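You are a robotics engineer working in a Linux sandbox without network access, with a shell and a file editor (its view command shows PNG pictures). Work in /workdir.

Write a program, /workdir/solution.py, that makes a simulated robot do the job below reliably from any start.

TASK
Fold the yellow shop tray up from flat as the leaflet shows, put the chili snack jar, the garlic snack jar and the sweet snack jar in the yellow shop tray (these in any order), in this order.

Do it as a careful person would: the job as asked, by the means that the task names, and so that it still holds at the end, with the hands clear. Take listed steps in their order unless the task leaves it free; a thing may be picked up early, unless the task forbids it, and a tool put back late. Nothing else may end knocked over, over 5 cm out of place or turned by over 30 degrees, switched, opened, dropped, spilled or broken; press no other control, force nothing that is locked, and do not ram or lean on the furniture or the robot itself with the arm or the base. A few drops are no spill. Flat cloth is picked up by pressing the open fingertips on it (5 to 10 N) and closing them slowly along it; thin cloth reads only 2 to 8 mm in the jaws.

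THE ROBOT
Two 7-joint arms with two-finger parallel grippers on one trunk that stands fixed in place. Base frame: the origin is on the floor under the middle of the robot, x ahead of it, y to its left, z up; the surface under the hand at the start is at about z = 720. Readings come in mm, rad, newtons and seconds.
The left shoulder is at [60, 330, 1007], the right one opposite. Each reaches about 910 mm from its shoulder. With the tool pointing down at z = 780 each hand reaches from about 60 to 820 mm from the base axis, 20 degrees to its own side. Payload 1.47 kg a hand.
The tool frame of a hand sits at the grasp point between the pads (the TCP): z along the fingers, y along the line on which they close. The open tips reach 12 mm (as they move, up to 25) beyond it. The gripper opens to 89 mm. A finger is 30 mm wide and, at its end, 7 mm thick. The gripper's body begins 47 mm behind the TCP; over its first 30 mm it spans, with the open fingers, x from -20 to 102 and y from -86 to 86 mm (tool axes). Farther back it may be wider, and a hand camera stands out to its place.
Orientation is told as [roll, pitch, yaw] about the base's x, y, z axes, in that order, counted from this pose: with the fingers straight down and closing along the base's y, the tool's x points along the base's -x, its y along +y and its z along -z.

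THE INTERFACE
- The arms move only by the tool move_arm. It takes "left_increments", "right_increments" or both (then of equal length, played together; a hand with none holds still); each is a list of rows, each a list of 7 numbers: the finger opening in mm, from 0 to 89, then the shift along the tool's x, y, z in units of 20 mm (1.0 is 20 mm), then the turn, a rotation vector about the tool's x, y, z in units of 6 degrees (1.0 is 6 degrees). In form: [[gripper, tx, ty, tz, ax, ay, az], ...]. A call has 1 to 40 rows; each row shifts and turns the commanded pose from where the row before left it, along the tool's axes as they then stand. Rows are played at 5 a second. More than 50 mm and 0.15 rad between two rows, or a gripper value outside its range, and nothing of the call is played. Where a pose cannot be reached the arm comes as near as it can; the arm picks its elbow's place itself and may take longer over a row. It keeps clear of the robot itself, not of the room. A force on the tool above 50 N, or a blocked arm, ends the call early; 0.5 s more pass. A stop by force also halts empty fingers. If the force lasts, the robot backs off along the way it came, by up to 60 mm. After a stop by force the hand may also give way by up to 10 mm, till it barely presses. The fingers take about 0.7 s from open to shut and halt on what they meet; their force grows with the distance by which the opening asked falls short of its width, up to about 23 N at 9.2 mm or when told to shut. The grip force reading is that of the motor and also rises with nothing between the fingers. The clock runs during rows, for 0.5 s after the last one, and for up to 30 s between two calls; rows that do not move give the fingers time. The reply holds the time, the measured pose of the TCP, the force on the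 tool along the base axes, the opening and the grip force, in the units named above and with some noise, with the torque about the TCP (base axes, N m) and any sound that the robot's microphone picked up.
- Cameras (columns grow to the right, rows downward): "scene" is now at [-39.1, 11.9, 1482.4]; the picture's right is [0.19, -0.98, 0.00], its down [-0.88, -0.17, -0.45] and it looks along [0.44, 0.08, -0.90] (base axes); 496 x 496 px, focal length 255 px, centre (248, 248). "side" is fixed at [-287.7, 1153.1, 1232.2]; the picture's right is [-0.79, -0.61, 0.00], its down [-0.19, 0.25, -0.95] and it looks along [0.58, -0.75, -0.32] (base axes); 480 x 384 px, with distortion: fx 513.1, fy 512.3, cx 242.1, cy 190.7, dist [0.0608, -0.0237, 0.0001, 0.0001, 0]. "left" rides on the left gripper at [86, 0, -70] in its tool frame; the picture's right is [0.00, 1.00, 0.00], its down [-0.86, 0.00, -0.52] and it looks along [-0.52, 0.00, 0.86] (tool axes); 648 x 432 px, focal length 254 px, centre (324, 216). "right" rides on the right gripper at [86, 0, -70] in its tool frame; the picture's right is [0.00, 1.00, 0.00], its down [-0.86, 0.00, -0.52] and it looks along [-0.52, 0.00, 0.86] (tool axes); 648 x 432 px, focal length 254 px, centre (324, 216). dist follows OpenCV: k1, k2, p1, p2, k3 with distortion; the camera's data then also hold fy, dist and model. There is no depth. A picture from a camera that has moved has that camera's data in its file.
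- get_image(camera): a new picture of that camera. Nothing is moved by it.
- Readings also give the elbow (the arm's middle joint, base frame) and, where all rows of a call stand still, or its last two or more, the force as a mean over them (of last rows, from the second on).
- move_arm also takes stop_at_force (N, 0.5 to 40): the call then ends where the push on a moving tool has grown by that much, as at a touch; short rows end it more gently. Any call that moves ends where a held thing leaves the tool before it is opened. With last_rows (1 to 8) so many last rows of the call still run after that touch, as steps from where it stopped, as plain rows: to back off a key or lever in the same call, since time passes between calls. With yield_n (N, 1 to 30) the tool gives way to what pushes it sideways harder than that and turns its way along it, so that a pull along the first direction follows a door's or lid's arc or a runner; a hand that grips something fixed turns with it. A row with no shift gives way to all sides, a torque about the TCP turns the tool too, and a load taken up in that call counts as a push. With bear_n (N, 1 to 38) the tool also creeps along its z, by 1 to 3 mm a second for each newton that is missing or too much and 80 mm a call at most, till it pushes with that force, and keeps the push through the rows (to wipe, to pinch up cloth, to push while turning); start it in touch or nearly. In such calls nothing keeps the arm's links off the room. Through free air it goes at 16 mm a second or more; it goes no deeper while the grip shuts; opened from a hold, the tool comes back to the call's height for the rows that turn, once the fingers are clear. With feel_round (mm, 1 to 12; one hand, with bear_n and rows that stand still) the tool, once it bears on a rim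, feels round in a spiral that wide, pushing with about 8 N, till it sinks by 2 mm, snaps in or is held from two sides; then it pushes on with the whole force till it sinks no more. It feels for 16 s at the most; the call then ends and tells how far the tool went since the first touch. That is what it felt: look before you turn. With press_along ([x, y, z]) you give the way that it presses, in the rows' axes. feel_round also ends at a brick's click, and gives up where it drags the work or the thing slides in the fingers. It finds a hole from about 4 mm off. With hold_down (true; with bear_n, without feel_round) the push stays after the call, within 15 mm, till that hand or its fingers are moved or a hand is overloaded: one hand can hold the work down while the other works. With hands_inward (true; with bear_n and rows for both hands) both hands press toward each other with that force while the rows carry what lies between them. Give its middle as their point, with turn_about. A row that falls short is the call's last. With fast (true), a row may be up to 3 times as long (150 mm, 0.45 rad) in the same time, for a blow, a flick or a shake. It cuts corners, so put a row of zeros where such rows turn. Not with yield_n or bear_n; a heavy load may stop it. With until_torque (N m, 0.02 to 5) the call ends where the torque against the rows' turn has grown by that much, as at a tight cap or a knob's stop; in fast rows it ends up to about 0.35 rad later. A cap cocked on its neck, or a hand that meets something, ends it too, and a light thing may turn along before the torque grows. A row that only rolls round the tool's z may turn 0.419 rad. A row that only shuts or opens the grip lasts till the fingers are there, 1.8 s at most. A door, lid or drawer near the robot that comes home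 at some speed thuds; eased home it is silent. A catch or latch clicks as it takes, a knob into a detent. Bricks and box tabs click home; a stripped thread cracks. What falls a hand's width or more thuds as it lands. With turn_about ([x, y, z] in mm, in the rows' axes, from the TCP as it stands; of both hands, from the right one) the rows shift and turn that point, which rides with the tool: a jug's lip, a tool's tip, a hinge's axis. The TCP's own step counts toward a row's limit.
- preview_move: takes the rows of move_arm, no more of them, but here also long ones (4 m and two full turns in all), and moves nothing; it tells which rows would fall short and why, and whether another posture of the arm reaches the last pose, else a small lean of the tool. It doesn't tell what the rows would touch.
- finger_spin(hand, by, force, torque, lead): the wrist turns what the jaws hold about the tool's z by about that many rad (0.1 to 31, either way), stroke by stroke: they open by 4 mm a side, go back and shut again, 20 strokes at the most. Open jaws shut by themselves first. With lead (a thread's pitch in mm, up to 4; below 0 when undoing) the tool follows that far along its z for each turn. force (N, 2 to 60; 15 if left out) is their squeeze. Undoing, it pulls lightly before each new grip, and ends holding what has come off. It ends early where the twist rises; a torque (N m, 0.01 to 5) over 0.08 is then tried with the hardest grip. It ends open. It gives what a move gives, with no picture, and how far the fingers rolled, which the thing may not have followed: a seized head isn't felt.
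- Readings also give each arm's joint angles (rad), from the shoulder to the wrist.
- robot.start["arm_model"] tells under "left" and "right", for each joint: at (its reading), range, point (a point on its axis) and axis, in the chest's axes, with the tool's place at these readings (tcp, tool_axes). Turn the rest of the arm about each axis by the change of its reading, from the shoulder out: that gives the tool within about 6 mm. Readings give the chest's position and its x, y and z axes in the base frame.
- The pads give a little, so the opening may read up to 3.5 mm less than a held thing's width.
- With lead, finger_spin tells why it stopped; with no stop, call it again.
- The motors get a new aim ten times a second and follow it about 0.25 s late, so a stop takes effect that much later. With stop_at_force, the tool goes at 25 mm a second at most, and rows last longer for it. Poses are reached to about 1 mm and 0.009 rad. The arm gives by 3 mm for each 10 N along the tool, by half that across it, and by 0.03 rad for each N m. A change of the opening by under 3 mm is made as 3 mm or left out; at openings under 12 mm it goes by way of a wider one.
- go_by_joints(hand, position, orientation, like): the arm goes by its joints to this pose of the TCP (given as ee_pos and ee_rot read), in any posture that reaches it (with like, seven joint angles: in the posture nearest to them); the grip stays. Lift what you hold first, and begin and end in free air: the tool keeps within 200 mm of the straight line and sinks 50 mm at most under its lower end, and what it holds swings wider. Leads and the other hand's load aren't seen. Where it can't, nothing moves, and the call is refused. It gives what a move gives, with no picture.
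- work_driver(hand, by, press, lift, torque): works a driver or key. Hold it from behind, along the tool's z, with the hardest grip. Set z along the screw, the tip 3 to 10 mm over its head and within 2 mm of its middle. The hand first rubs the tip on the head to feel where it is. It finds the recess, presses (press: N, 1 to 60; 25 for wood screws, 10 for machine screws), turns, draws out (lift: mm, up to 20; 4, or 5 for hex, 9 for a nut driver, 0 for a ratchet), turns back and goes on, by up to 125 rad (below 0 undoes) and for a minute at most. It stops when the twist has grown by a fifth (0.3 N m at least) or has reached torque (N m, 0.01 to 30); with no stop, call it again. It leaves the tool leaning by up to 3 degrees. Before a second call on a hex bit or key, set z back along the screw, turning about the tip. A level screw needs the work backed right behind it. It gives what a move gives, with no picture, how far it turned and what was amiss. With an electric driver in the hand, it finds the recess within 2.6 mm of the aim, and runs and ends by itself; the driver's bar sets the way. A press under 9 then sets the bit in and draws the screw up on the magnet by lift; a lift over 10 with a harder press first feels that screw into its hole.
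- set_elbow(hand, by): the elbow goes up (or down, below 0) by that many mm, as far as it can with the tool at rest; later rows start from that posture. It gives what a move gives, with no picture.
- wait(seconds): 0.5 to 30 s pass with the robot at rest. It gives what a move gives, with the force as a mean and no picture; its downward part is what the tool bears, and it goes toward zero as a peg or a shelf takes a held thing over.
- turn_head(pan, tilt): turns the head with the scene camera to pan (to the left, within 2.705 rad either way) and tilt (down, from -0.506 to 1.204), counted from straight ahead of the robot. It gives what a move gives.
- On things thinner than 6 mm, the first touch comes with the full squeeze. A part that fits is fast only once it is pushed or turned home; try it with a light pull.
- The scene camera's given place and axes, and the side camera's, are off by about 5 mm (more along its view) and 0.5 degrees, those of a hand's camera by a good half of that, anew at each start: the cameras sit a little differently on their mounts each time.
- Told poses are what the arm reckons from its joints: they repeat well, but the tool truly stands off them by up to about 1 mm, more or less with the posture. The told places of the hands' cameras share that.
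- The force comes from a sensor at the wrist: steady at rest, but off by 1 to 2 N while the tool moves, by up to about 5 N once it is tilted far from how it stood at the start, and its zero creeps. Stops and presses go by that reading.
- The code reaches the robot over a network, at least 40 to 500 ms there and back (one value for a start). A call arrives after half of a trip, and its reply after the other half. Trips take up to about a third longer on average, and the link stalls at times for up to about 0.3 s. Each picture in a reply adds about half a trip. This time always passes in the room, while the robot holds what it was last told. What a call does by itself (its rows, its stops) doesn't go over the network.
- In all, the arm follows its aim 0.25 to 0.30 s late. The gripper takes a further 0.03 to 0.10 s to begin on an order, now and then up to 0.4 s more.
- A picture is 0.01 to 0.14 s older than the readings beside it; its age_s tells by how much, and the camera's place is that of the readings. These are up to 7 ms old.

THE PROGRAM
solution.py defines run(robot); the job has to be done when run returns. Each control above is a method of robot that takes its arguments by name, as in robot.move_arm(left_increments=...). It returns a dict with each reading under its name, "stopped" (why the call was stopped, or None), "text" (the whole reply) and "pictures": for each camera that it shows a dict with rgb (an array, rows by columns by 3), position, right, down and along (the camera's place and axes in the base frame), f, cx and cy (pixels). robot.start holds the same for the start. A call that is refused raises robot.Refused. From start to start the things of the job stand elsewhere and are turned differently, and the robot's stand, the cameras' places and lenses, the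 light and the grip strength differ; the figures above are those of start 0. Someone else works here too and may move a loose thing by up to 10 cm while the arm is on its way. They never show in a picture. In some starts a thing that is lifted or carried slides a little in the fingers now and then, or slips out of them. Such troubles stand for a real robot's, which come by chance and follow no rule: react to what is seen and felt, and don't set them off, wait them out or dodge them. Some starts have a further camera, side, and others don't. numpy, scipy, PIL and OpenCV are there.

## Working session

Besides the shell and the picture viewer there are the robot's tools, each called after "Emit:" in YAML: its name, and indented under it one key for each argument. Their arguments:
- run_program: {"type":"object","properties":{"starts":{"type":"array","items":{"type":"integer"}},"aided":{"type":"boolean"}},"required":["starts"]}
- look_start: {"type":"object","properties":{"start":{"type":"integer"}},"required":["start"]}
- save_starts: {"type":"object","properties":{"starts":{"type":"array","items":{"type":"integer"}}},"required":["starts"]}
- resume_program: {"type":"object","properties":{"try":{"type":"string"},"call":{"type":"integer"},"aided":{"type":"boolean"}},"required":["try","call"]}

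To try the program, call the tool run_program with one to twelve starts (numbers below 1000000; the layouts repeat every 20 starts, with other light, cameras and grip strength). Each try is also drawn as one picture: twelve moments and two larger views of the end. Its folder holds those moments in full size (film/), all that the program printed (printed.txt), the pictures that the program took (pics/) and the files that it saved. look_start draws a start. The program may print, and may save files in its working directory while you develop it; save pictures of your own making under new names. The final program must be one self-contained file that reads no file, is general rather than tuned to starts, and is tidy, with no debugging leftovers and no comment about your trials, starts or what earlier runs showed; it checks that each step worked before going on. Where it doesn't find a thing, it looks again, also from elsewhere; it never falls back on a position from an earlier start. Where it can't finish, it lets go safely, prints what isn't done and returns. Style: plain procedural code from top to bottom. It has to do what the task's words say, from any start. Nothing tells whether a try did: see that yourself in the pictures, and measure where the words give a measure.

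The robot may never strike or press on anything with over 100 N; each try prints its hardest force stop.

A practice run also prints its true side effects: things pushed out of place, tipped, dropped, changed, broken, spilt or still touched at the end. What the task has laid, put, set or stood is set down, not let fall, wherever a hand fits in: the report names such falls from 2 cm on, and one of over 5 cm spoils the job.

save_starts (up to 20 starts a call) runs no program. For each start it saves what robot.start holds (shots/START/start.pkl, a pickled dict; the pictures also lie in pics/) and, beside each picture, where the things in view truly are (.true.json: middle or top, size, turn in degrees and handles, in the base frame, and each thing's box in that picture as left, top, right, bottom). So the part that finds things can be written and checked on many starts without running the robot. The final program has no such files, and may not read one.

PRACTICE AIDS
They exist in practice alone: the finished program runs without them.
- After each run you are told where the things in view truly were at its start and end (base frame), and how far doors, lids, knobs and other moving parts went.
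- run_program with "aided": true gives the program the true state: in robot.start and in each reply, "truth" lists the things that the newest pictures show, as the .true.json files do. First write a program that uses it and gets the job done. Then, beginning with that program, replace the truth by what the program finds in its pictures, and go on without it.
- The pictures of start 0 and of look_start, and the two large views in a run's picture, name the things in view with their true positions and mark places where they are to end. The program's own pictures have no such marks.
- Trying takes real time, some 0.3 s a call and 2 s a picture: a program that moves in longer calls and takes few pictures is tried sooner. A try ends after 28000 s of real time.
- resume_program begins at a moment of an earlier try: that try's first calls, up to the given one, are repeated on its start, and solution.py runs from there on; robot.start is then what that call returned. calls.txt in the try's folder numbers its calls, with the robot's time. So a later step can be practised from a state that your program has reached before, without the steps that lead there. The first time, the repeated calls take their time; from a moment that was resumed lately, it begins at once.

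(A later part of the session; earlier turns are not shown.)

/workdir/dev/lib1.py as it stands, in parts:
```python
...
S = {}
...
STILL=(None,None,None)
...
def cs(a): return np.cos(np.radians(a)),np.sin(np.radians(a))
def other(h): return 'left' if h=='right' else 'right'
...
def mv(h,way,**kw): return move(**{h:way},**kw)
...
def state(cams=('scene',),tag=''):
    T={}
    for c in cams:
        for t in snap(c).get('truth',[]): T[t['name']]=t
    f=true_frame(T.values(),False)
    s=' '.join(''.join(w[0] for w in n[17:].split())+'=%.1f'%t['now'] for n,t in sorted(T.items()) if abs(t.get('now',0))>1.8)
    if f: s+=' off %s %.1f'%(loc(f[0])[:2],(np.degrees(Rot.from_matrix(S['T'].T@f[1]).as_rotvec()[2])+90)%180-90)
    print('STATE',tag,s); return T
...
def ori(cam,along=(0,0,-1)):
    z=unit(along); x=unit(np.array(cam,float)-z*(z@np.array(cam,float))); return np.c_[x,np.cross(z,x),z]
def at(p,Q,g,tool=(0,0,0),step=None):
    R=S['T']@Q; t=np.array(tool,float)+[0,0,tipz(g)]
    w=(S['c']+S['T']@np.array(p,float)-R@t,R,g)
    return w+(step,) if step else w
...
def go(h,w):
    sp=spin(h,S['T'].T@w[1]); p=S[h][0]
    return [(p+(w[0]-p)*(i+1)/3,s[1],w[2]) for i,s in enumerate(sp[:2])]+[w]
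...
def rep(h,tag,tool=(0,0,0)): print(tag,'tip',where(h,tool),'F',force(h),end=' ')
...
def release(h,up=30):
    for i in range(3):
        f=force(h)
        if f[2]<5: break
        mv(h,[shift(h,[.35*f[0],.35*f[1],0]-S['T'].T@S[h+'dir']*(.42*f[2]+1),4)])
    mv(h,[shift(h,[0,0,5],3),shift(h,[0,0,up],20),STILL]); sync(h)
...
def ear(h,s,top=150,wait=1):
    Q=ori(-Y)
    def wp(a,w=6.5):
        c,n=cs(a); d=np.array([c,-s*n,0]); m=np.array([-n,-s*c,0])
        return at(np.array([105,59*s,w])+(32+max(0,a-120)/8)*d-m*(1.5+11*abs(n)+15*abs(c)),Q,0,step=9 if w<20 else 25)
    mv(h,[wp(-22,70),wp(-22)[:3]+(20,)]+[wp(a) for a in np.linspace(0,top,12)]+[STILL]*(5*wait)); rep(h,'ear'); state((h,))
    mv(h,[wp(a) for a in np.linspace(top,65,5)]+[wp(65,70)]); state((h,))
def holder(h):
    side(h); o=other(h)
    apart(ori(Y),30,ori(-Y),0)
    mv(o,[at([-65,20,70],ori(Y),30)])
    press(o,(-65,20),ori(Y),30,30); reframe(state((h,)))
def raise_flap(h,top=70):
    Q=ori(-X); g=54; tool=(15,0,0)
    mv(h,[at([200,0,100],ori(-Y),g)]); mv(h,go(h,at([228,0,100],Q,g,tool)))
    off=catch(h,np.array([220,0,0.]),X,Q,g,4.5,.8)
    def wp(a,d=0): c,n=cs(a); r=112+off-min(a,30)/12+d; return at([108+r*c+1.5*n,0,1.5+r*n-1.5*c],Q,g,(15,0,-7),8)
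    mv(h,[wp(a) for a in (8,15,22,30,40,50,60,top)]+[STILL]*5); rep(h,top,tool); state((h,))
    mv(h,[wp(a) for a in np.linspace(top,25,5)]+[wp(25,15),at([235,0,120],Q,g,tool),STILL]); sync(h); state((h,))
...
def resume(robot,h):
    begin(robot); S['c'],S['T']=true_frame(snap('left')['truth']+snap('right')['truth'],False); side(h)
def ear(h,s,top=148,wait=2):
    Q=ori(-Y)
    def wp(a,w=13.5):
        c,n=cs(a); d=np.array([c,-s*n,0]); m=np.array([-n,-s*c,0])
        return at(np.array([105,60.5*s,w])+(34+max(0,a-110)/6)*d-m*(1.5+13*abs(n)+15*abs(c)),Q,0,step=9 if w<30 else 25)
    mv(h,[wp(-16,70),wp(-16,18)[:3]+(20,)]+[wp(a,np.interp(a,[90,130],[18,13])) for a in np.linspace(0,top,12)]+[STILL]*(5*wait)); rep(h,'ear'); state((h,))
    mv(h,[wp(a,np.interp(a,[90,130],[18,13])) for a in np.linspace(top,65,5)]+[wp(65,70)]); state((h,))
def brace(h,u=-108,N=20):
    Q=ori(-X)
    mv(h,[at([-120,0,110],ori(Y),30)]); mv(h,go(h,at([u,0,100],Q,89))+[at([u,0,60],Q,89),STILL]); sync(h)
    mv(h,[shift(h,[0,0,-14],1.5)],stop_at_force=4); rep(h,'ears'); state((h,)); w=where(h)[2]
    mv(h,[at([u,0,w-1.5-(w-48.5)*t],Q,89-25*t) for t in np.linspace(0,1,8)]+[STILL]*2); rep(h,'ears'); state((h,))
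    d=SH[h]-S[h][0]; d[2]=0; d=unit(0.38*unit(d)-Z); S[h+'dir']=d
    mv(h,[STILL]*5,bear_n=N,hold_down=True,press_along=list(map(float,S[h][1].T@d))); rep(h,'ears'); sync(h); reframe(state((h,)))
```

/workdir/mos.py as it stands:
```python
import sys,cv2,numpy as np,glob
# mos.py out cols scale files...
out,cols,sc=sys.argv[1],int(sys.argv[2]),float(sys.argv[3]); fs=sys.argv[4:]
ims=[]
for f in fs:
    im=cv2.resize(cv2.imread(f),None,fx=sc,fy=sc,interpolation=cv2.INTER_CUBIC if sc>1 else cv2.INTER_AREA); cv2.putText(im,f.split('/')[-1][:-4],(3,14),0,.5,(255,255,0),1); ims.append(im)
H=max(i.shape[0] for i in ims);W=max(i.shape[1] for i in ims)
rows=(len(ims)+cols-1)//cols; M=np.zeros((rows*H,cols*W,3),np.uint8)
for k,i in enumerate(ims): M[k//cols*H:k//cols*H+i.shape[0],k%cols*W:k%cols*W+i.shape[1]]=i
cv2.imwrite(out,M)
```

Emit:
resume_program:
  try: "028_start1"
  call: 104
  aided: true

```text
start 1: the program ran to its end; ended at 268 s after 31 calls; force stops 0; side effects: shop tray left front ear is still touched; shop tray left back ear is still touched; picture: runs/029_start1/film.png
truly, at the start (base frame, mm): yellow shop tray middle [503.0, 183.0, 721.0], turned -84.0 degrees; chili snack jar middle [553.0, -129.0, 758.0], turned -83.0 degrees; yellow shop tray inside top [507.0, 183.0, 723.0], turned -84.0 degrees; garlic snack jar middle [466.0, -139.0, 758.0], turned -83.0 degrees; sweet snack jar middle [378.0, -150.0, 758.0], turned -83.0 degrees; jar board middle [466.0, -139.0, 726.0], turned -83.0 degrees; yellow shop tray right inner wall middle [522.0, -11.0, 721.0], turned to -0.0 degrees (shut 90.0, open 0.0); yellow shop tray right wall top middle [519.0, 19.0, 721.0], turned to -0.0 degrees (shut 90.0, open 0.0);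 yellow shop tray front wall middle [421.0, 175.0, 721.0], turned to -0.0 degrees (shut 90.0, open 0.0); yellow shop tray right front ear middle [435.0, 46.0, 721.0], turned to 0.0 degrees (shut 90.0, open 0.0); yellow shop tray left front ear middle [409.0, 304.0, 721.0], turned to -0.0 degrees (shut 90.0, open 0.0); yellow shop tray right outer wall middle [516.0, 48.0, 721.0], turned to 0.0 degrees (shut 90.0, open 0.0); yellow shop tray left outer wall middle [490.0, 317.0, 721.0], turned to 0.0 degrees (shut 90.0, open 0.0); yellow shop tray left wall top middle [487.0, 347.0, 721.0], turned to -0.0 degrees (shut 90.0, open 0.0); yellow shop tray back wall middle [586.0, 191.0, 721.0], turned to -0.0 degrees (shut 90.0, open 0.0); yellow shop tray left inner wall middle [485.0, 376.0, 721.0], turned to -0.0 degrees (shut 90.0, open 0.0)
truly, at the end (base frame, mm): yellow shop tray middle [417.0, 208.0, 722.0], turned -85.0 degrees; chili snack jar middle [553.0, -129.0, 758.0], turned -83.0 degrees; yellow shop tray inside top [421.0, 208.0, 723.0], turned -85.0 degrees; garlic snack jar middle [466.0, -139.0, 758.0], turned -83.0 degrees; sweet snack jar middle [378.0, -150.0, 758.0], turned -83.0 degrees; yellow shop tray left back ear middle [439.0, 320.0, 746.0], turned to 78.0 degrees (shut 90.0, open 0.0); yellow shop tray left front ear middle [376.0, 314.0, 746.0], turned to 79.7 degrees (shut 90.0, open 0.0); yellow shop tray left outer wall middle [405.0, 342.0, 721.0], turned to -0.0 degrees (shut 90.0, open 0.0); yellow shop tray left wall top middle [403.0, 372.0, 721.0], turned to 0.0 degrees (shut 90.0, open 0.0); yellow shop tray right back ear middle [457.0, 106.0, 746.0], turned to 89.9 degrees (shut 90.0, open 0.0); yellow shop tray right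 front ear middle [396.0, 101.0, 746.0], turned to 89.8 degrees (shut 90.0, open 0.0); yellow shop tray left inner wall middle [400.0, 401.0, 722.0], turned to 0.0 degrees (shut 90.0, open 0.0); yellow shop tray right outer wall middle [429.0, 74.0, 726.0], turned to 9.1 degrees (shut 90.0, open 0.0); yellow shop tray right wall top middle [431.0, 44.0, 730.0], turned to 1.2 degrees (shut 90.0, open 0.0); yellow shop tray back wall middle [472.0, 213.0, 748.0], turned to 92.4 degrees (shut 90.0, open 0.0); yellow shop tray front wall middle [362.0, 203.0, 748.0], turned to 92.5 degrees (shut 90.0, open 0.0)
truly, parts that move: yellow shop tray right inner wall turns from 90 (shut) to 0 (open) degrees: -0 at the start, -0 to 8.3 on the way, 1.2 at the end; yellow shop tray right wall top turns from 90 (shut) to 0 (open) degrees: -0 at the start, -0 to 9.2 on the way, 1.2 at the end; yellow shop tray front wall turns from 90 (shut) to 0 (open) degrees: -0 at the start, -0 to 92.5 on the way, 92.5 at the end; yellow shop tray right front ear turns from 90 (shut) to 0 (open) degrees: 0 at the start, -0.9 to 145.4 on the way, 89.8 at the end; yellow shop tray left front ear turns from 90 (shut) to 0 (open) degrees: -0 at the start, -0.9 to 143.6 on the way, 79.7 at the end; yellow shop tray right outer wall turns from 90 (shut) to 0 (open) degrees: 0 at the start, 0 to 62.3 on the way, 9.1 at the end; yellow shop tray left outer wall turns from 90 (shut) to 0 (open) degrees: 0 at the start, 0 to 0.1 on the way, -0 at the end; yellow shop tray left wall top turns from 90 (shut) to 0 (open) degrees: -0 at the start, -0 to -0 on the way, 0 at the end
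STATE  bw=77.8 fw=77.1 lbe=79.9 lfe=79.7 row=30.1 off [ 0.  -0.2] -0.2
ears tip [-107.1    0.8   54.5] F [-0.4 -0.2  0.8] STATE  bw=76.9 fw=78.1 lbe=79.6 lfe=79.5 row=29.9 off [-0. -1.] 0.0
ears tip [-107.5    2.1   50.8] F [-0.7 -1.8  8.4] STATE  bw=91.1 fw=91.0 lbe=77.4 lfe=79.2 row=10.3 off [-0. -1.] 0.0
ears tip [-107.7    1.8   48.1] F [-0.4 -1.3 19.2] STATE  bw=92.5 fw=92.5 lbe=77.7 lfe=79.2 off [-0. -1.] 0.0
up tip [147.8  -0.3  96.1] F [ 0.5 -0.2  0.3] 53.5 STATE  bw=92.5 lbe=77.7 lfe=79.3 rbe=79.8 rfe=79.3 off [ 0.  -0.1] 0.0
160 tip [99.6 -0.2 65.3] F [ 0.5 -0.2  0.5] 53.5 STATE  bw=92.5 lbe=77.8 lfe=79.3 rbe=79.8 rfe=79.3 off [ 0.  -0.1] 0.0
52 tip [89.8 -0.1 52.8] F [ 0.6 -0.3  0.4] 53.5 STATE  bw=92.5 fw=92.5 lbe=77.8 lfe=79.4 rbe=79.8 rfe=79.3 off [0. 0.] 0.0
38 tip [91.3  0.2 38.3] F [ 0.2 -0.1  0.3] 47.5 STATE  bw=92.5 fw=92.5 lbe=77.8 lfe=79.4 rbe=79.8 rfe=79.3 off [0. 0.] 0.0
26 tip [95.8  0.9 26.8] F [2.8 0.8 1.4] 38.5 STATE  bw=92.5 lbe=77.8 lfe=79.4 rbe=80.1 rfe=80.1 off [ 0.  -0.1] 0.0
16 tip [100.    1.5  17.6] F [ 4.6 -0.1  2.8] 27.2 STATE  bw=92.5 lbe=77.8 lfe=79.4 rbe=81.5 rfe=81.5 off [ 0.  -0.1] 0.0
shut tip [103.6   1.4  13. ] F [1.7 1.2 4. ] 3.2 STATE  bw=92.5 lbe=78.0 lfe=79.6 rbe=90.2 rfe=90.1 row=9.1 off [-1.   0.3] -0.2
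open tip [104.8  -0.1  90.2] F [0.6 0.2 0. ] 30.0 STATE  bw=92.4 fw=92.5 lbe=78.0 lfe=79.7 rbe=89.9 rfe=89.8 row=9.1 off [-1.   0.3] -0.2
```

```bash
cd /workdir && head -5 runs/029_start1/printed.txt
```

```text
STATE  bw=77.8 fw=77.1 lbe=79.9 lfe=79.7 row=30.1 off [ 0.  -0.2] -0.2
ears tip [-107.1    0.8   54.5] F [-0.4 -0.2  0.8] STATE  bw=76.9 fw=78.1 lbe=79.6 lfe=79.5 row=29.9 off [-0. -1.] 0.0
ears tip [-107.5    2.1   50.8] F [-0.7 -1.8  8.4] STATE  bw=91.1 fw=91.0 lbe=77.4 lfe=79.2 row=10.3 off [-0. -1.] 0.0
ears tip [-107.7    1.8   48.1] F [-0.4 -1.3 19.2] STATE  bw=92.5 fw=92.5 lbe=77.7 lfe=79.2 off [-0. -1.] 0.0
up tip [147.8  -0.3  96.1] F [ 0.5 -0.2  0.3] 53.5 STATE  bw=92.5 lbe=77.7 lfe=79.3 rbe=79.8 rfe=79.3 off [ 0.  -0.1] 0.0
```

```bash
cd /workdir && cat >> dev/lib1.py <<'EOF'
def roll(h,v=0,up=True):
    Q=ori(-Y); g=54; o=other(h)
    def A(u,w,g,st=8): return at([u+g/2,v,w],Q,g,step=st)
    def P(c,r,a): return A(c[0]+r*cs(a)[0]+13,c[1]+r*cs(a)[1]-7,g)
    def st(t): rep(h,t); print(S['last'][h+'_width'],end=' '); state((h,))
    if up:
        mv(h,go(h,A(232,120,0,25))+[A(232,35,0,20)])
        mv(h,[A(108+102*cs(a)[0]+20,102*cs(a)[1]-6,0) for a in (35,45,55,65)]+[P((108,1.5),102,75),P((108,1.5),102,90)]); st('up')
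    mv(h,[P((104,56),46,a) for a in (105,115,130,140,150,160)]); st(160)
    for u,w,k in ((64,52,54),(68,38,48),(76,26,38),(86,16,26)):
        mv(h,[A(u,w,k,4)]); st(w)
    mv(h,[A(93,12,18,3)]); st('18')
    mv(h,[A(97,12,14,3),A(105,10,0,2),STILL,STILL,STILL]); st('shut')
    mv(h,[A(90,10,30),STILL,STILL,A(90,90,30,20)]); st('open')
EOF
cat > dev/e24.py <<'EOF'
def run(robot):
    resume(robot,'right'); state(('right',))
    release('left',80); brace('left'); roll('right',up=False)
EOF
cat dev/lib1.py dev/e24.py > solution.py
```

```text
(no output)
```

Emit:
resume_program:
  try: "028_start1"
  call: 107
  aided: true

```text
start 1: the program ran to its end; ended at 268 s after 30 calls; force stops 0; side effects: none; picture: runs/030_start1/film.png
truly, at the start (base frame, mm): yellow shop tray middle [503.0, 183.0, 721.0], turned -84.0 degrees; chili snack jar middle [553.0, -129.0, 758.0], turned -83.0 degrees; yellow shop tray inside top [507.0, 183.0, 723.0], turned -84.0 degrees; garlic snack jar middle [466.0, -139.0, 758.0], turned -83.0 degrees; sweet snack jar middle [378.0, -150.0, 758.0], turned -83.0 degrees; jar board middle [466.0, -139.0, 726.0], turned -83.0 degrees; yellow shop tray right inner wall middle [522.0, -11.0, 721.0], turned to -0.0 degrees (shut 90.0, open 0.0); yellow shop tray right wall top middle [519.0, 19.0, 721.0], turned to -0.0 degrees (shut 90.0, open 0.0); yellow shop tray front wall middle [421.0, 175.0, 721.0], turned to -0.0 degrees (shut 90.0, open 0.0); yellow shop tray right front ear middle [435.0, 46.0, 721.0], turned to 0.0 degrees (shut 90.0, open 0.0); yellow shop tray left front ear middle [409.0, 304.0, 721.0], turned to -0.0 degrees (shut 90.0, open 0.0); yellow shop tray right outer wall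 middle [516.0, 48.0, 721.0], turned to 0.0 degrees (shut 90.0, open 0.0); yellow shop tray left outer wall middle [490.0, 317.0, 721.0], turned to 0.0 degrees (shut 90.0, open 0.0); yellow shop tray left wall top middle [487.0, 347.0, 721.0], turned to -0.0 degrees (shut 90.0, open 0.0); yellow shop tray back wall middle [586.0, 191.0, 721.0], turned to -0.0 degrees (shut 90.0, open 0.0); yellow shop tray left inner wall middle [485.0, 376.0, 721.0], turned to -0.0 degrees (shut 90.0, open 0.0)
truly, at the end (base frame, mm): yellow shop tray middle [410.0, 259.0, 722.0], turned -84.0 degrees; chili snack jar middle [553.0, -129.0, 758.0], turned -83.0 degrees; yellow shop tray inside top [414.0, 259.0, 723.0], turned -84.0 degrees; garlic snack jar middle [466.0, -139.0, 758.0], turned -83.0 degrees; sweet snack jar middle [378.0, -150.0, 758.0], turned -83.0 degrees; yellow shop tray left front ear middle [360.0, 364.0, 752.0], turned to 79.3 degrees (shut 90.0, open 0.0); yellow shop tray left back ear middle [437.0, 372.0, 752.0], turned to 79.5 degrees (shut 90.0, open 0.0); yellow shop tray front wall middle [347.0, 253.0, 747.0], turned to 76.1 degrees (shut 90.0, open 0.0); yellow shop tray left outer wall middle [397.0, 393.0, 722.0], turned to -0.0 degrees (shut 90.0, open 0.0); yellow shop tray right back ear middle [459.0, 154.0, 752.0], turned to 80.6 degrees (shut 90.0, open 0.0); yellow shop tray right front ear middle [382.0, 147.0, 752.0], turned to 80.6 degrees (shut 90.0, open 0.0); yellow shop tray back wall middle [472.0, 265.0, 748.0], turned to 77.1 degrees (shut 90.0, open 0.0); yellow shop tray right wall top middle [425.0, 104.0, 753.0], turned to 1.1 degrees (shut 90.0, open 0.0); yellow shop tray right inner wall middle [428.0, 80.0, 770.0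], turned to 1.2 degrees (shut 90.0, open 0.0); yellow shop tray right outer wall middle [423.0, 129.0, 736.0], turned to 33.4 degrees (shut 90.0, open 0.0); yellow shop tray left wall top middle [394.0, 423.0, 721.0], turned to 0.0 degrees (shut 90.0, open 0.0)
truly, parts that move: yellow shop tray right inner wall turns from 90 (shut) to 0 (open) degrees: -0 at the start, -0 to 6.3 on the way, 1.2 at the end; yellow shop tray right wall top turns from 90 (shut) to 0 (open) degrees: -0 at the start, -0 to 7.2 on the way, 1.1 at the end; yellow shop tray front wall turns from 90 (shut) to 0 (open) degrees: -0 at the start, -0 to 77.1 on the way, 76.1 at the end; yellow shop tray right front ear turns from 90 (shut) to 0 (open) degrees: 0 at the start, 0 to 90 on the way, 80.6 at the end; yellow shop tray left front ear turns from 90 (shut) to 0 (open) degrees: -0 at the start, -0 to 79.7 on the way, 79.3 at the end; yellow shop tray right outer wall turns from 90 (shut) to 0 (open) degrees: 0 at the start, 0 to 86.2 on the way, 33.4 at the end; yellow shop tray left outer wall turns from 90 (shut) to 0 (open) degrees: 0 at the start, 0 to 0.3 on the way, -0 at the end; yellow shop tray left wall top turns from 90 (shut) to 0 (open) degrees: -0 at the start, -0 to -0 on the way, 0 at the end
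STATE  bw=77.6 fw=76.8 lbe=79.9 lfe=79.7 rfe=88.2 riw=6.3 row=85.6 rwt=7.1 off [0. 0.] 0.0
ears tip [-108.1    0.1   45. ] F [0.  0.  0.1] STATE  bw=77.6 fw=76.8 lbe=79.5 lfe=79.4 rbe=80.7 rfe=80.7 row=43.9 off [-55.7  -0.5] -0.1
ears tip [-108.1    0.1   47.1] F [-0.1 -0.1 -0.3] STATE  bw=77.6 fw=76.8 lbe=79.5 lfe=79.4 rbe=80.7 rfe=80.7 row=43.9 off [-55.7  -0.5] -0.1
ears tip [-109.6  -10.5   18.4] F [-0.1 -0.1  0.1] STATE  bw=77.6 fw=76.8 lbe=79.5 lfe=79.4 rbe=80.7 rfe=80.7 row=43.9 off [-55.7  -0.5] -0.1
160 tip [100.4   0.5  65.8] F [ 0.7 -0.2  0.4] 53.2 STATE  bw=77.6 fw=76.6 lbe=79.5 lfe=79.4 rbe=80.6 rfe=80.6 row=43.7 off [-0.4 -2.8] 0.6
52 tip [90.3  0.4 54. ] F [ 0.6 -0.3  0.1] 53.2 STATE  bw=77.6 fw=76.6 lbe=79.5 lfe=79.4 rbe=80.6 rfe=80.6 row=43.7 off [-0.4 -2.8] 0.6
38 tip [91.  -0.1 39.4] F [ 0.5 -0.1  0.5] 48.5 STATE  bw=77.6 fw=76.6 lbe=79.5 lfe=79.4 rbe=80.6 rfe=80.6 row=43.7 off [-0.4 -2.8] 0.6
26 tip [94.9 -0.3 27.1] F [ 0.6 -0.2  0.3] 38.5 STATE  bw=77.6 fw=76.6 lbe=79.5 lfe=79.4 rbe=80.7 rfe=80.7 row=43.7 off [-2.1 -2.8] 0.6
16 tip [98.1 -0.6 17.7] F [ 0.4 -0.1  0.2] 26.5 STATE  bw=77.6 fw=76.7 lbe=79.5 lfe=79.4 rbe=80.7 rfe=80.7 row=43.6 off [-3.6 -2.7] 0.6
18 tip [101.2  -0.3  13.6] F [0.2 0.3 0.7] 18.5 STATE  bw=77.6 fw=76.6 lbe=79.5 lfe=79.4 rbe=80.6 rfe=80.6 row=35.9 off [-5.3 -2.8] 0.6
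shut tip [103.6  -0.4  13.6] F [ 0.2 -0.8  3.3] 3.2 STATE  bw=77.1 fw=76.1 lbe=79.5 lfe=79.3 rbe=89.6 rfe=90.0 row=35.7 off [-1.4 -2.3] 0.8
open tip [104.6  -0.3  91. ] F [ 0.9 -0.2 -0.4] 30.0 STATE  bw=77.1 fw=76.1 lbe=79.5 lfe=79.3 rbe=80.6 rfe=80.6 row=33.4 off [ 3.2 -2.7] 0.9
```

```bash
cd /workdir && head -5 runs/030_start1/printed.txt
```

```text
STATE  bw=77.6 fw=76.8 lbe=79.9 lfe=79.7 rfe=88.2 riw=6.3 row=85.6 rwt=7.1 off [0. 0.] 0.0
ears tip [-108.1    0.1   45. ] F [0.  0.  0.1] STATE  bw=77.6 fw=76.8 lbe=79.5 lfe=79.4 rbe=80.7 rfe=80.7 row=43.9 off [-55.7  -0.5] -0.1
ears tip [-108.1    0.1   47.1] F [-0.1 -0.1 -0.3] STATE  bw=77.6 fw=76.8 lbe=79.5 lfe=79.4 rbe=80.7 rfe=80.7 row=43.9 off [-55.7  -0.5] -0.1
ears tip [-109.6  -10.5   18.4] F [-0.1 -0.1  0.1] STATE  bw=77.6 fw=76.8 lbe=79.5 lfe=79.4 rbe=80.7 rfe=80.7 row=43.9 off [-55.7  -0.5] -0.1
160 tip [100.4   0.5  65.8] F [ 0.7 -0.2  0.4] 53.2 STATE  bw=77.6 fw=76.6 lbe=79.5 lfe=79.4 rbe=80.6 rfe=80.6 row=43.7 off [-0.4 -2.8] 0.6
```

```bash
cd /workdir && cat > dev/e25.py <<'EOF'
def run(robot):
    resume(robot,'left'); state(('left',))
    ear('left',-1,164); ear('left',1,164); release('right',80)
    holder('right'); ear('right',-1,164); ear('right',1,164)
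    raise_flap('right'); release('left',80); brace('left',-105); roll('right'); release('left',60)
    holder('left'); raise_flap('left'); roll('left'); release('right',80); state(('left','right'))
EOF
cat dev/lib1.py dev/e25.py > solution.py
```

```text
(no output)
```

Emit:
resume_program:
  try: "027_start1"
  call: 66
  aided: true

```text
start 1: the program ran to its end; ended at 343 s after 117 calls; force stops 0; side effects: none; picture: runs/031_start1/film.png
truly, at the start (base frame, mm): yellow shop tray middle [503.0, 183.0, 721.0], turned -84.0 degrees; chili snack jar middle [553.0, -129.0, 758.0], turned -83.0 degrees; yellow shop tray inside top [507.0, 183.0, 723.0], turned -84.0 degrees; garlic snack jar middle [466.0, -139.0, 758.0], turned -83.0 degrees; sweet snack jar middle [378.0, -150.0, 758.0], turned -83.0 degrees; jar board middle [466.0, -139.0, 726.0], turned -83.0 degrees; yellow shop tray right inner wall middle [522.0, -11.0, 721.0], turned to -0.0 degrees (shut 90.0, open 0.0); yellow shop tray right wall top middle [519.0, 19.0, 721.0], turned to -0.0 degrees (shut 90.0, open 0.0); yellow shop tray front wall middle [421.0, 175.0, 721.0], turned to -0.0 degrees (shut 90.0, open 0.0); yellow shop tray right front ear middle [435.0, 46.0, 721.0], turned to 0.0 degrees (shut 90.0, open 0.0); yellow shop tray left front ear middle [409.0, 304.0, 721.0], turned to -0.0 degrees (shut 90.0, open 0.0); yellow shop tray right outer wall middle [516.0, 48.0, 721.0], turned to 0.0 degrees (shut 90.0, open 0.0); yellow shop tray left outer wall middle [490.0, 317.0, 721.0], turned to 0.0 degrees (shut 90.0, open 0.0); yellow shop tray left wall top middle [487.0, 347.0, 721.0], turned to -0.0 degrees (shut 90.0, open 0.0); yellow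 shop tray back wall middle [586.0, 191.0, 721.0], turned to -0.0 degrees (shut 90.0, open 0.0); yellow shop tray left inner wall middle [485.0, 376.0, 721.0], turned to -0.0 degrees (shut 90.0, open 0.0)
truly, at the end (base frame, mm): yellow shop tray middle [415.0, 208.0, 721.0], turned -84.0 degrees; chili snack jar middle [553.0, -129.0, 758.0], turned -83.0 degrees; yellow shop tray inside top [419.0, 208.0, 723.0], turned -84.0 degrees; garlic snack jar middle [466.0, -139.0, 758.0], turned -83.0 degrees; sweet snack jar middle [378.0, -150.0, 758.0], turned -83.0 degrees; yellow shop tray left inner wall middle [403.0, 325.0, 783.0], turned to 44.9 degrees (shut 90.0, open 0.0); yellow shop tray left wall top middle [400.0, 348.0, 766.0], turned to 52.5 degrees (shut 90.0, open 0.0); yellow shop tray left front ear middle [368.0, 308.0, 751.0], turned to 89.1 degrees (shut 90.0, open 0.0); yellow shop tray left back ear middle [440.0, 316.0, 750.0], turned to 89.4 degrees (shut 90.0, open 0.0); yellow shop tray left outer wall middle [402.0, 332.0, 742.0], turned to 51.0 degrees (shut 90.0, open 0.0); yellow shop tray right inner wall middle [430.0, 75.0, 794.0], turned to 13.5 degrees (shut 90.0, open 0.0); yellow shop tray right front ear middle [390.0, 100.0, 751.0], turned to 92.0 degrees (shut 90.0, open 0.0); yellow shop tray right wall top middle [430.0, 67.0, 766.0], turned to 43.6 degrees (shut 90.0, open 0.0); yellow shop tray right back ear middle [462.0, 108.0, 750.0], turned to 91.1 degrees (shut 90.0, open 0.0); yellow shop tray front wall middle [355.0, 201.0, 748.0], turned to 80.2 degrees (shut 90.0, open 0.0); yellow shop tray right outer wall middle [429.0, 83.0, 742.0], turned to 50.8 degrees (shut 90.0, open 0.0)
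truly, parts that move: yellow shop tray right inner wall turns from 90 (shut) to 0 (open) degrees: -0 at the start, -0 to 31 on the way, 13.5 at the end; yellow shop tray right wall top turns from 90 (shut) to 0 (open) degrees: -0 at the start, -0 to 79.5 on the way, 43.6 at the end; yellow shop tray front wall turns from 90 (shut) to 0 (open) degrees: -0 at the start, -0 to 92.5 on the way, 80.2 at the end; yellow shop tray right front ear turns from 90 (shut) to 0 (open) degrees: 0 at the start, -0.9 to 164.4 on the way, 92 at the end; yellow shop tray left front ear turns from 90 (shut) to 0 (open) degrees: -0 at the start, -0.9 to 162.6 on the way, 89.1 at the end; yellow shop tray right outer wall turns from 90 (shut) to 0 (open) degrees: 0 at the start, 0 to 90.5 on the way, 50.8 at the end; yellow shop tray left outer wall turns from 90 (shut) to 0 (open) degrees: 0 at the start, 0 to 90.5 on the way, 51 at the end; yellow shop tray left wall top turns from 90 (shut) to 0 (open) degrees: -0 at the start, -0 to 99.3 on the way, 52.5 at the end
   -1.  100.   -1.   43. -130.]
STATE  bw=89.5 fw=91.7 lbe=85.8 lfe=87.7 rbe=127.1 rfe=138.2 riw=31.0 row=83.9 rwt=76.8 off [5. 4.] 0.3
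table tip [227.3 -28.5   0.3] F [0.2 0.3 1.5] in tip [222.3 -28.8   2.3] F [ 5.2  0.7 -0.2] 
two tip [221.7  29.2   2.3] F [5.7 1.1 0.5] STATE  bw=89.7 fw=91.6 lbe=85.8 liw=2.4 low=2.6 lwt=2.7 rbe=125.9 rfe=135.1 riw=30.3 row=84.0 rwt=77.6 off [-0.  -0.2] 0.0
70 tip [146.3   0.1  98.7] F [ 1.1  0.8 -0.1] STATE  bw=89.8 fw=91.6 lbe=87.4 liw=8.5 low=62.0 lwt=9.3 rbe=125.2 rfe=133.9 riw=30.2 row=84.0 rwt=77.9 off [-0.  -0.4] 0.0
STATE  bw=89.9 fw=91.6 lfe=88.4 low=29.7 rbe=124.7 rfe=132.8 riw=29.9 row=84.0 rwt=78.3 off [-0.  -0.4] 0.0
up tip [148.3   0.2  97.6] F [ 1.   0.7 -0.2] 53.2 STATE  bw=90.1 fw=91.6 lbe=89.2 liw=5.6 low=85.7 lwt=6.4 rbe=123.8 rfe=130.7 riw=29.7 row=84.0 rwt=78.9 off [-0.1 -0.6] 0.2
160 tip [100.6   0.5  66.6] F [ 1.  -1.   2.2] 53.5 STATE  fw=91.6 lbe=90.1 lfe=90.0 liw=12.6 low=90.5 lwt=62.9 rbe=123.3 rfe=129.9 riw=29.6 row=83.9 rwt=79.1 off [ 0.  -0.7] 0.3
52 tip [90.2  0.5 54.4] F [0.9 0.7 2.8] 54.5 STATE  fw=91.6 lbe=90.1 lfe=90.0 liw=19.9 low=90.1 lwt=69.1 rbe=123.1 rfe=129.4 riw=29.6 row=83.9 rwt=79.2 off [ 0.  -0.7] 0.3
38 tip [91.   0.1 40.8] F [-0.2  0.6  3.7] 49.5 STATE  fw=91.6 lbe=90.1 lfe=90.0 liw=41.9 low=89.6 lwt=72.4 rbe=122.8 rfe=128.9 riw=29.6 row=83.9 rwt=79.2 off [ 0.  -0.7] 0.3
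26 tip [93.9 -0.2 27.8] F [-0.8  0.2  1.5] 37.5 STATE  fw=91.5 lbe=90.1 lfe=90.0 liw=46.8 low=90.0 lwt=89.4 rbe=122.4 rfe=128.2 riw=29.7 row=83.8 rwt=79.2 off [ 0.  -0.7] 0.3
16 tip [97.3  0.1 18.6] F [-1.4 -0.2  2.5] 26.0 STATE  fw=91.5 lbe=89.9 lfe=89.9 liw=55.6 low=90.4 lwt=99.3 rbe=122.3 rfe=127.9 riw=29.7 row=83.8 rwt=79.3 off [ 0.  -0.7] 0.3
18 tip [99.1  0.1 17.6] F [-3.9  3.1 10.1] 22.5 STATE  fw=91.5 lbe=89.5 lfe=89.5 liw=63.4 low=88.9 lwt=96.7 rbe=122.1 rfe=127.5 riw=29.7 row=83.8 rwt=79.3 off [ 0.  -0.7] 0.3
shut tip [99.9 -0.1 18.3] F [-7.2  6.6 18.3] 20.8 STATE  fw=91.5 lbe=89.5 lfe=89.5 liw=72.8 low=88.8 lwt=90.1 rbe=121.7 rfe=126.9 riw=29.7 row=83.7 rwt=79.5 off [ 0.  -0.7] 0.3
open tip [104.7   0.1  91.4] F [0.1 0.3 0.1] 30.0 STATE  fw=91.6 lbe=89.4 lfe=89.1 liw=45.0 low=51.4 lwt=52.6 rbe=121.8 rfe=126.4 riw=29.9 row=84.0 rwt=79.5 off [ 0.  -0.7] 0.3
  NOTE 340.2 ['stopped in row 1 (right hand): the held thing left the tool; the commanded pose is now the measured one']
STATE  fw=80.2 lbe=89.4 lfe=89.1 liw=44.9 low=51.0 lwt=52.5 rbe=91.1 rfe=92.0 riw=13.5 row=50.8 rwt=43.6 off [-4.1 -2.5] 0.5
```

```bash
cd /workdir && head -32 runs/031_start1/printed.txt
```

```text
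STATE  bw=81.1 fw=79.9 off [0. 0.] 0.0
ear tip [ 69.2 -29.9  13.5] F [0.2 0.4 0.1] STATE  bw=77.4 fw=79.9 lbe=162.7 off [0. 0.] 0.0
STATE  bw=77.3 fw=79.9 lbe=90.9 off [0. 0.] 0.0
  CLOSE 4
ear tip [69.8 29.6 12.2] F [ 0.2 -0.9  0.2] STATE  bw=77.3 fw=77.2 lbe=90.9 lfe=162.6 off [0. 0.] 0.0
  CLOSE 4
STATE  bw=77.3 fw=77.2 lbe=90.9 lfe=90.9 off [0. 0.] 0.0
press left [-66.1  20.8   2.4] [-1.5 -3.8 31.5] 178.8 [  7.  10.   2. 149.  -1.  20.  15.] [  50.   21.   -3.  109.    1.   50. -139.]
STATE  bw=77.3 fw=77.2 lbe=88.2 lfe=90.9 off [-1.  -0.3] -0.2
ear tip [ 69.1 -31.   13.7] F [ 0.8  0.3 -0.1] STATE  bw=77.3 fw=76.1 lbe=88.2 lfe=90.9 rfe=164.4 off [0. 0.] 0.0
STATE  bw=77.3 fw=76.1 lbe=88.2 lfe=90.9 rfe=91.9 off [0. 0.] 0.0
  CLOSE 3
ear tip [69.  29.9 12.6] F [ 0.5 -1.   0.2] STATE  bw=77.7 fw=76.1 lbe=88.2 lfe=90.9 rbe=162.9 rfe=91.9 off [0. 0.] 0.0
  CLOSE 3
STATE  bw=77.7 fw=76.1 lbe=88.2 lfe=90.9 rbe=91.1 rfe=91.9 off [0. 0.] 0.0
table tip [227.6 -29.5   0.8] F [ 0.6 -0.2  0.1] in tip [222.3 -28.7   2.4] F [ 4.  -0.1  0.2] 
two tip [221.7  29.2   3.6] F [3.8 1.  0.2] STATE  bw=77.7 fw=76.1 lbe=88.2 lfe=90.9 row=3.5 rwt=2.1 off [0. 0.] 0.0
70 tip [146.5  -0.7  99.5] F [ 1.3 -0.  -0.5] STATE  bw=77.7 fw=76.1 lbe=88.2 lfe=90.9 rbe=91.1 rfe=91.9 riw=7.8 row=62.7 rwt=8.6 off [0. 0.] 0.0
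STATE  bw=77.7 fw=76.1 lbe=88.2 lfe=90.9 rbe=91.1 off [-0.1  0.1] 0.1
  NOTE 228.7 ['stopped in row 3 (left hand): the held thing left the tool; the commanded pose is now the measured one']
ears tip [-103.9    1.    54.8] F [-0.2  0.6  1.8] STATE  bw=77.2 fw=76.8 lbe=88.2 lfe=90.8 row=30.1 off [-0.1 -0.8] 0.2
ears tip [-104.8    1.6   49.8] F [-0.4 -0.7  8.6] STATE  bw=92.5 fw=92.5 lbe=86.6 lfe=88.4 row=30.1 off [-0.1 -0.8] 0.2
ears tip [-104.9    1.3   48.6] F [-0.8 -2.2 21.8] STATE  bw=92.5 fw=92.5 lbe=86.6 lfe=88.4 row=30.1 off [-0.1 -0.8] 0.2
up tip [148.4  -0.7  96.2] F [ 1.4 -0.4 -0.3] 53.2 STATE  bw=92.5 lbe=86.6 lfe=88.4 rbe=91.1 rfe=91.9 riw=5.9 row=85.3 rwt=6.7 off [0.1 0.1] 0.0
160 tip [101.4  -0.   65.3] F [1.3 0.1 2.5] 53.5 STATE  bw=92.5 lbe=86.6 lfe=88.4 rbe=91.1 rfe=91.9 riw=12.5 row=90.5 rwt=63.4 off [0.1 0.1] 0.0
52 tip [91.1 -0.1 53.3] F [1.1 0.1 2.9] 54.5 STATE  fw=92.5 lbe=86.6 lfe=88.4 rbe=91.1 rfe=91.9 riw=22.2 row=90.2 rwt=68.0 off [-0.  0.] 0.0
38 tip [88.2  0.4 45.1] F [-0.8 -0.8  9.8] 50.5 STATE  bw=92.5 lbe=86.6 lfe=88.4 rbe=91.1 rfe=91.9 riw=21.2 row=89.1 rwt=72.7 off [0.1 0.1] 0.0
26 tip [95.   2.1 32. ] F [ 3.5 -0.1  9.7] 41.5 STATE  bw=92.5 lbe=86.6 lfe=88.4 rbe=91.1 rfe=91.9 riw=19.9 row=89.3 rwt=73.4 off [0.1 0.1] 0.0
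16 tip [100.4   2.6  24.1] F [ 7.4 -1.2 14.9] 33.5 STATE  bw=92.5 lbe=86.6 lfe=88.4 rbe=91.1 rfe=91.9 riw=19.7 row=89.8 rwt=71.7 off [0.1 0.1] 0.0
18 tip [100.3   2.8  22.6] F [ 4.4 -0.8 17.2] 33.5 STATE  bw=92.5 lbe=86.6 lfe=88.4 rbe=91.1 rfe=91.9 riw=20.7 row=89.6 rwt=72.6 off [0.1 0.1] 0.0
shut tip [100.4   3.   23.2] F [ 2.1 -0.7 19.1] 33.5 STATE  bw=92.5 lbe=86.6 lfe=88.4 rbe=91.1 rfe=91.9 riw=20.8 row=89.4 rwt=72.8 off [0.1 0.1] 0.0
  NOTE 270.9 ['stopped in row 6 (right hand): the held thing left the tool; the commanded pose is now the measured one']
```

```bash
cd /workdir && sed -n 32,38p runs/031_start1/printed.txt; ls runs/031_start1/pics/*.png | xargs -n1 basename | tr '\n' ' '; cd runs/031_start1/pics; python3 ../../../mos.py /workdir/v/a.png 3 0.9 $(ls *_right.png | tail -10 | head -6) $(ls *_left.png | tail -7 | head -6)
```

```text
  NOTE 270.9 ['stopped in row 6 (right hand): the held thing left the tool; the commanded pose is now the measured one']
open tip [105.2  -0.5  90. ] F [ 0.9 -0.6  0.1] 29.2 STATE  bw=92.5 lbe=86.6 lfe=88.5 rbe=91.1 rfe=91.9 riw=10.5 row=75.1 rwt=52.3 off [-0.  -0.1] -0.2
  NOTE 275.7 ['stopped in row 3 (left hand): the held thing left the tool; the commanded pose is now the measured one']
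press right [-60.9  17.4  19.5] [-0.6  0.7 11.1] 288.1 [  3. -14.  -6. 152.  -2.  42.   4.] [  55.   37.   -1.  100.   -1.   43. -130.]
STATE  bw=89.5 fw=91.7 lbe=85.8 lfe=87.7 rbe=127.1 rfe=138.2 riw=31.0 row=83.9 rwt=76.8 off [5. 4.] 0.3
table tip [227.3 -28.5   0.3] F [0.2 0.3 1.5] in tip [222.3 -28.8   2.3] F [ 5.2  0.7 -0.2] 
two tip [221.7  29.2   2.3] F [5.7 1.1 0.5] STATE  bw=89.7 fw=91.6 lbe=85.8 liw=2.4 low=2.6 lwt=2.7 rbe=125.9 rfe=135.1 riw=30.3 row=84.0 rwt=77.6 off [-0.  -0.2] 0.0
087_left.png 088_right.png 089_left.png 092_left.png 094_left.png 097_left.png 099_left.png 109_right.png 112_right.png 115_right.png 117_right.png 120_right.png 128_right.png 130_right.png 132_right.png 140_left.png 143_left.png 145_left.png 148_right.png 151_right.png 153_right.png 155_right.png 157_right.png 159_right.png 161_right.png 163_right.png 167_right.png 178_left.png 185_left.png 188_left.png 190_left.png 193_left.png 196_left.png 198_left.png 200_left.png 202_left.png 204_left.png 206_left.png 208_left.png 210_left.png 217_left.png 218_right.png 
```

View /workdir/v/a.png

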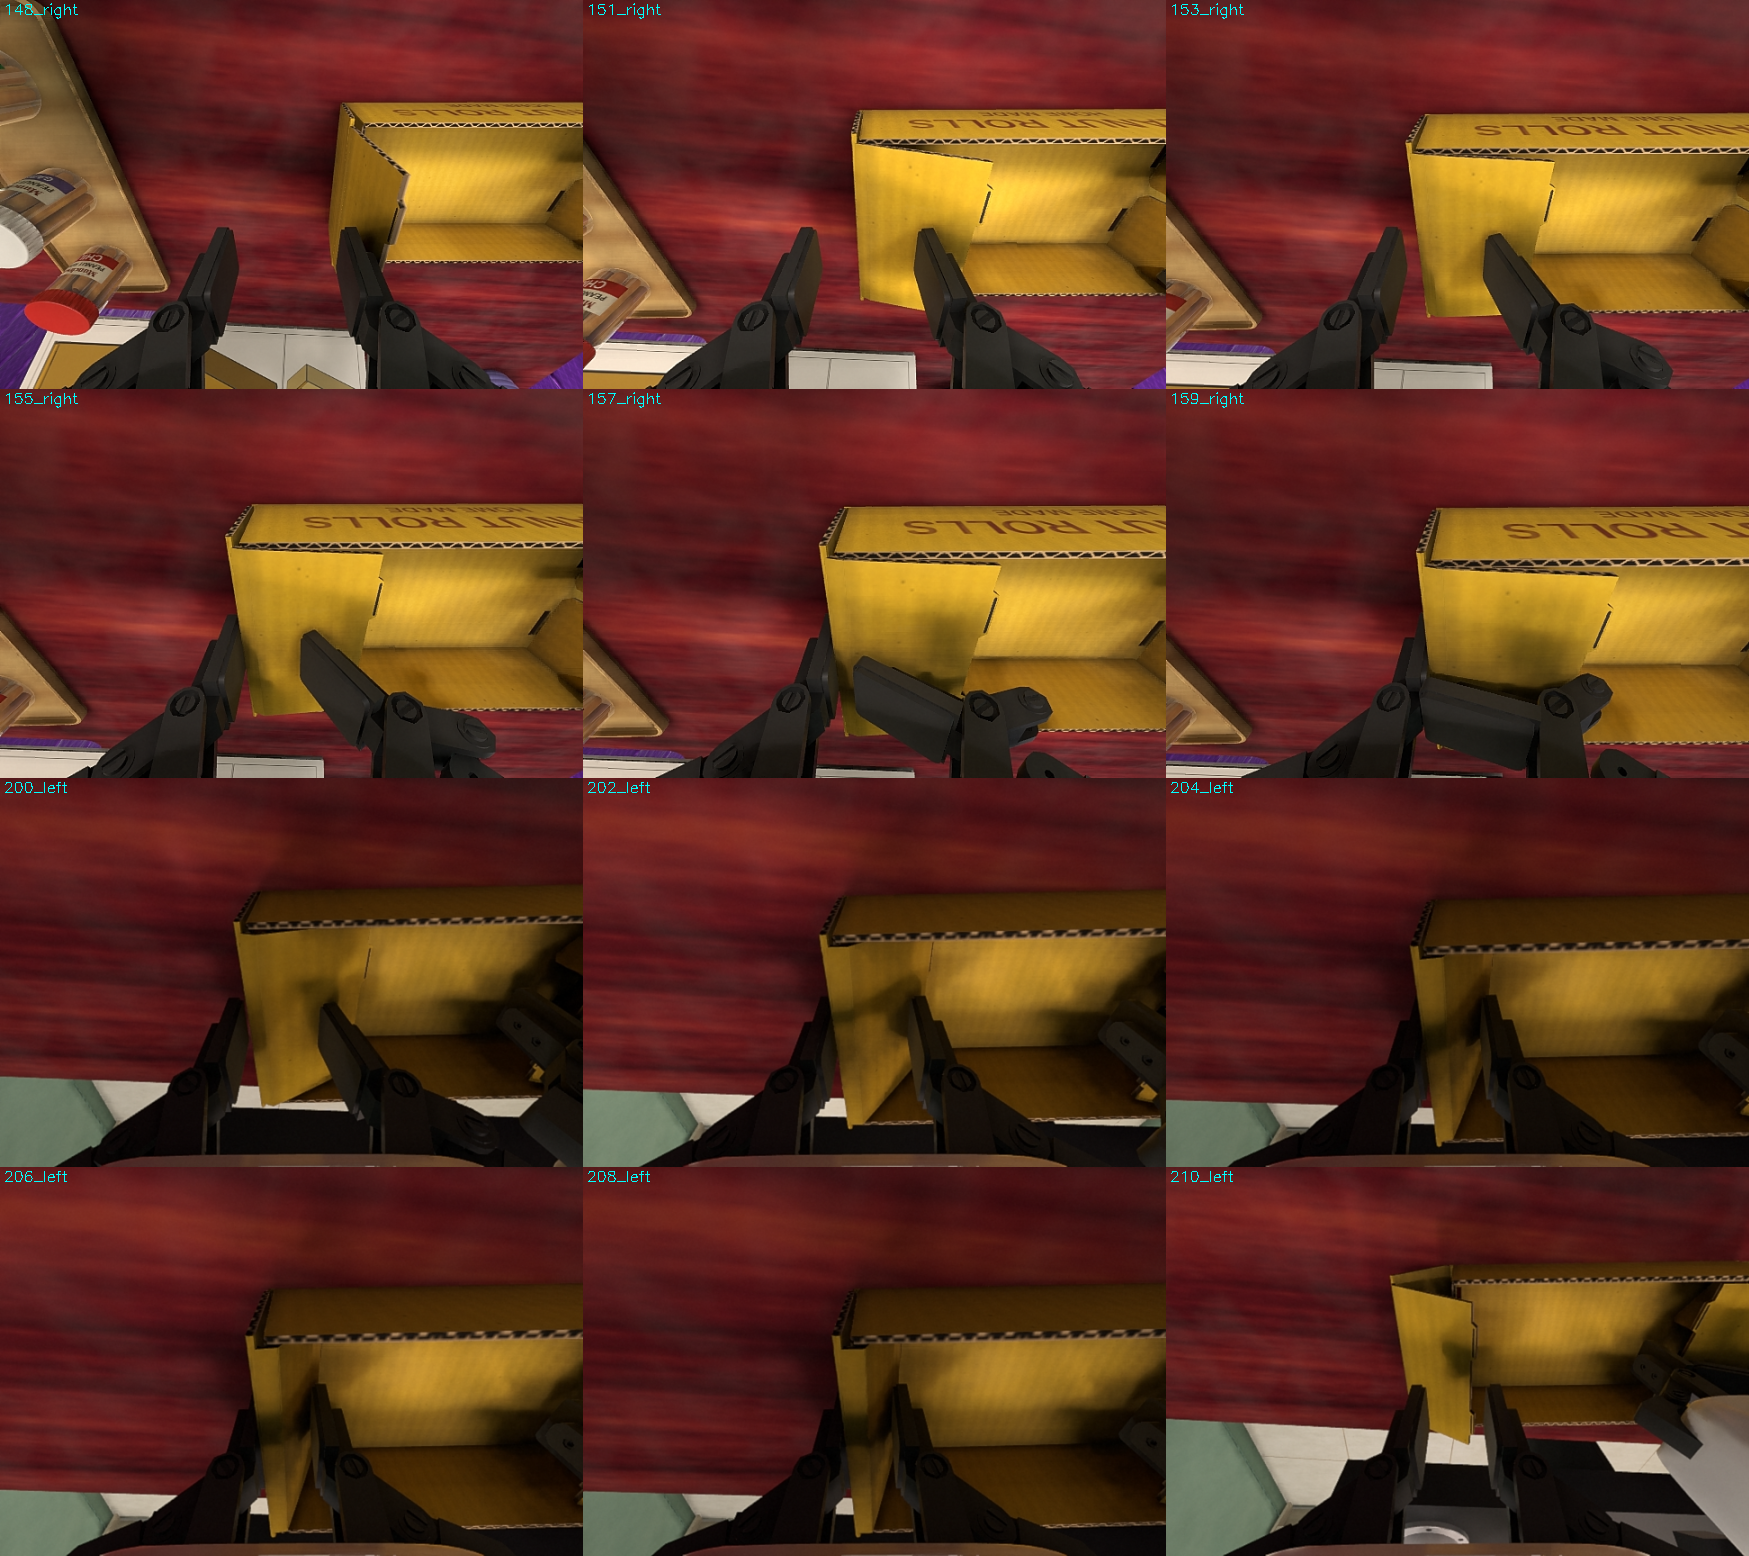

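```bash
cd /workdir && tail -24 runs/031_start1/calls.txt; cat > dev/e26.py <<'EOF'
def run(robot):
    resume(robot,'left'); h='left'; state((h,))
    Q=ori(-Y)
    def A(u,w,g,st=8): return at([u+g/2,0,w],Q,g,step=st)
    def st(t): rep(h,t); print(S['last'][h+'_width'],S['last'][h+'_gripper_force'],end=' '); state((h,))
    for u,w,k in ((72,14,40),(76,7,36),(82,6.5,29),(87,6.5,23),(91,7,19),(95,8,15),(99,9,11),(104.5,9,0)):
        mv(h,[A(u,w,k,4),STILL]); st(k)
    mv(h,[A(104.5,5,0,1),STILL]); st('down')
    mv(h,[A(90,7,30),STILL,STILL,A(90,90,30,20)]); st('open')
EOF
cat dev/lib1.py dev/e26.py > solution.py
```

```text
160 319.3 s get_image
161 322.7 s move_arm
162 322.8 s get_image
163 324.5 s move_arm
164 324.6 s get_image
165 326.1 s move_arm
166 326.1 s get_image
167 327.4 s move_arm
168 327.5 s get_image
169 328.8 s move_arm
170 328.9 s get_image
171 329.9 s move_arm
172 330.0 s get_image
173 331.9 s move_arm
174 332.0 s get_image
175 335.7 s move_arm
176 335.8 s get_image
177 337.2 s move_arm
178 338.3 s move_arm
179 339.1 s move_arm
180 340.2 s move_arm
181 342.4 s move_arm
182 342.5 s get_image
183 342.7 s get_image
```

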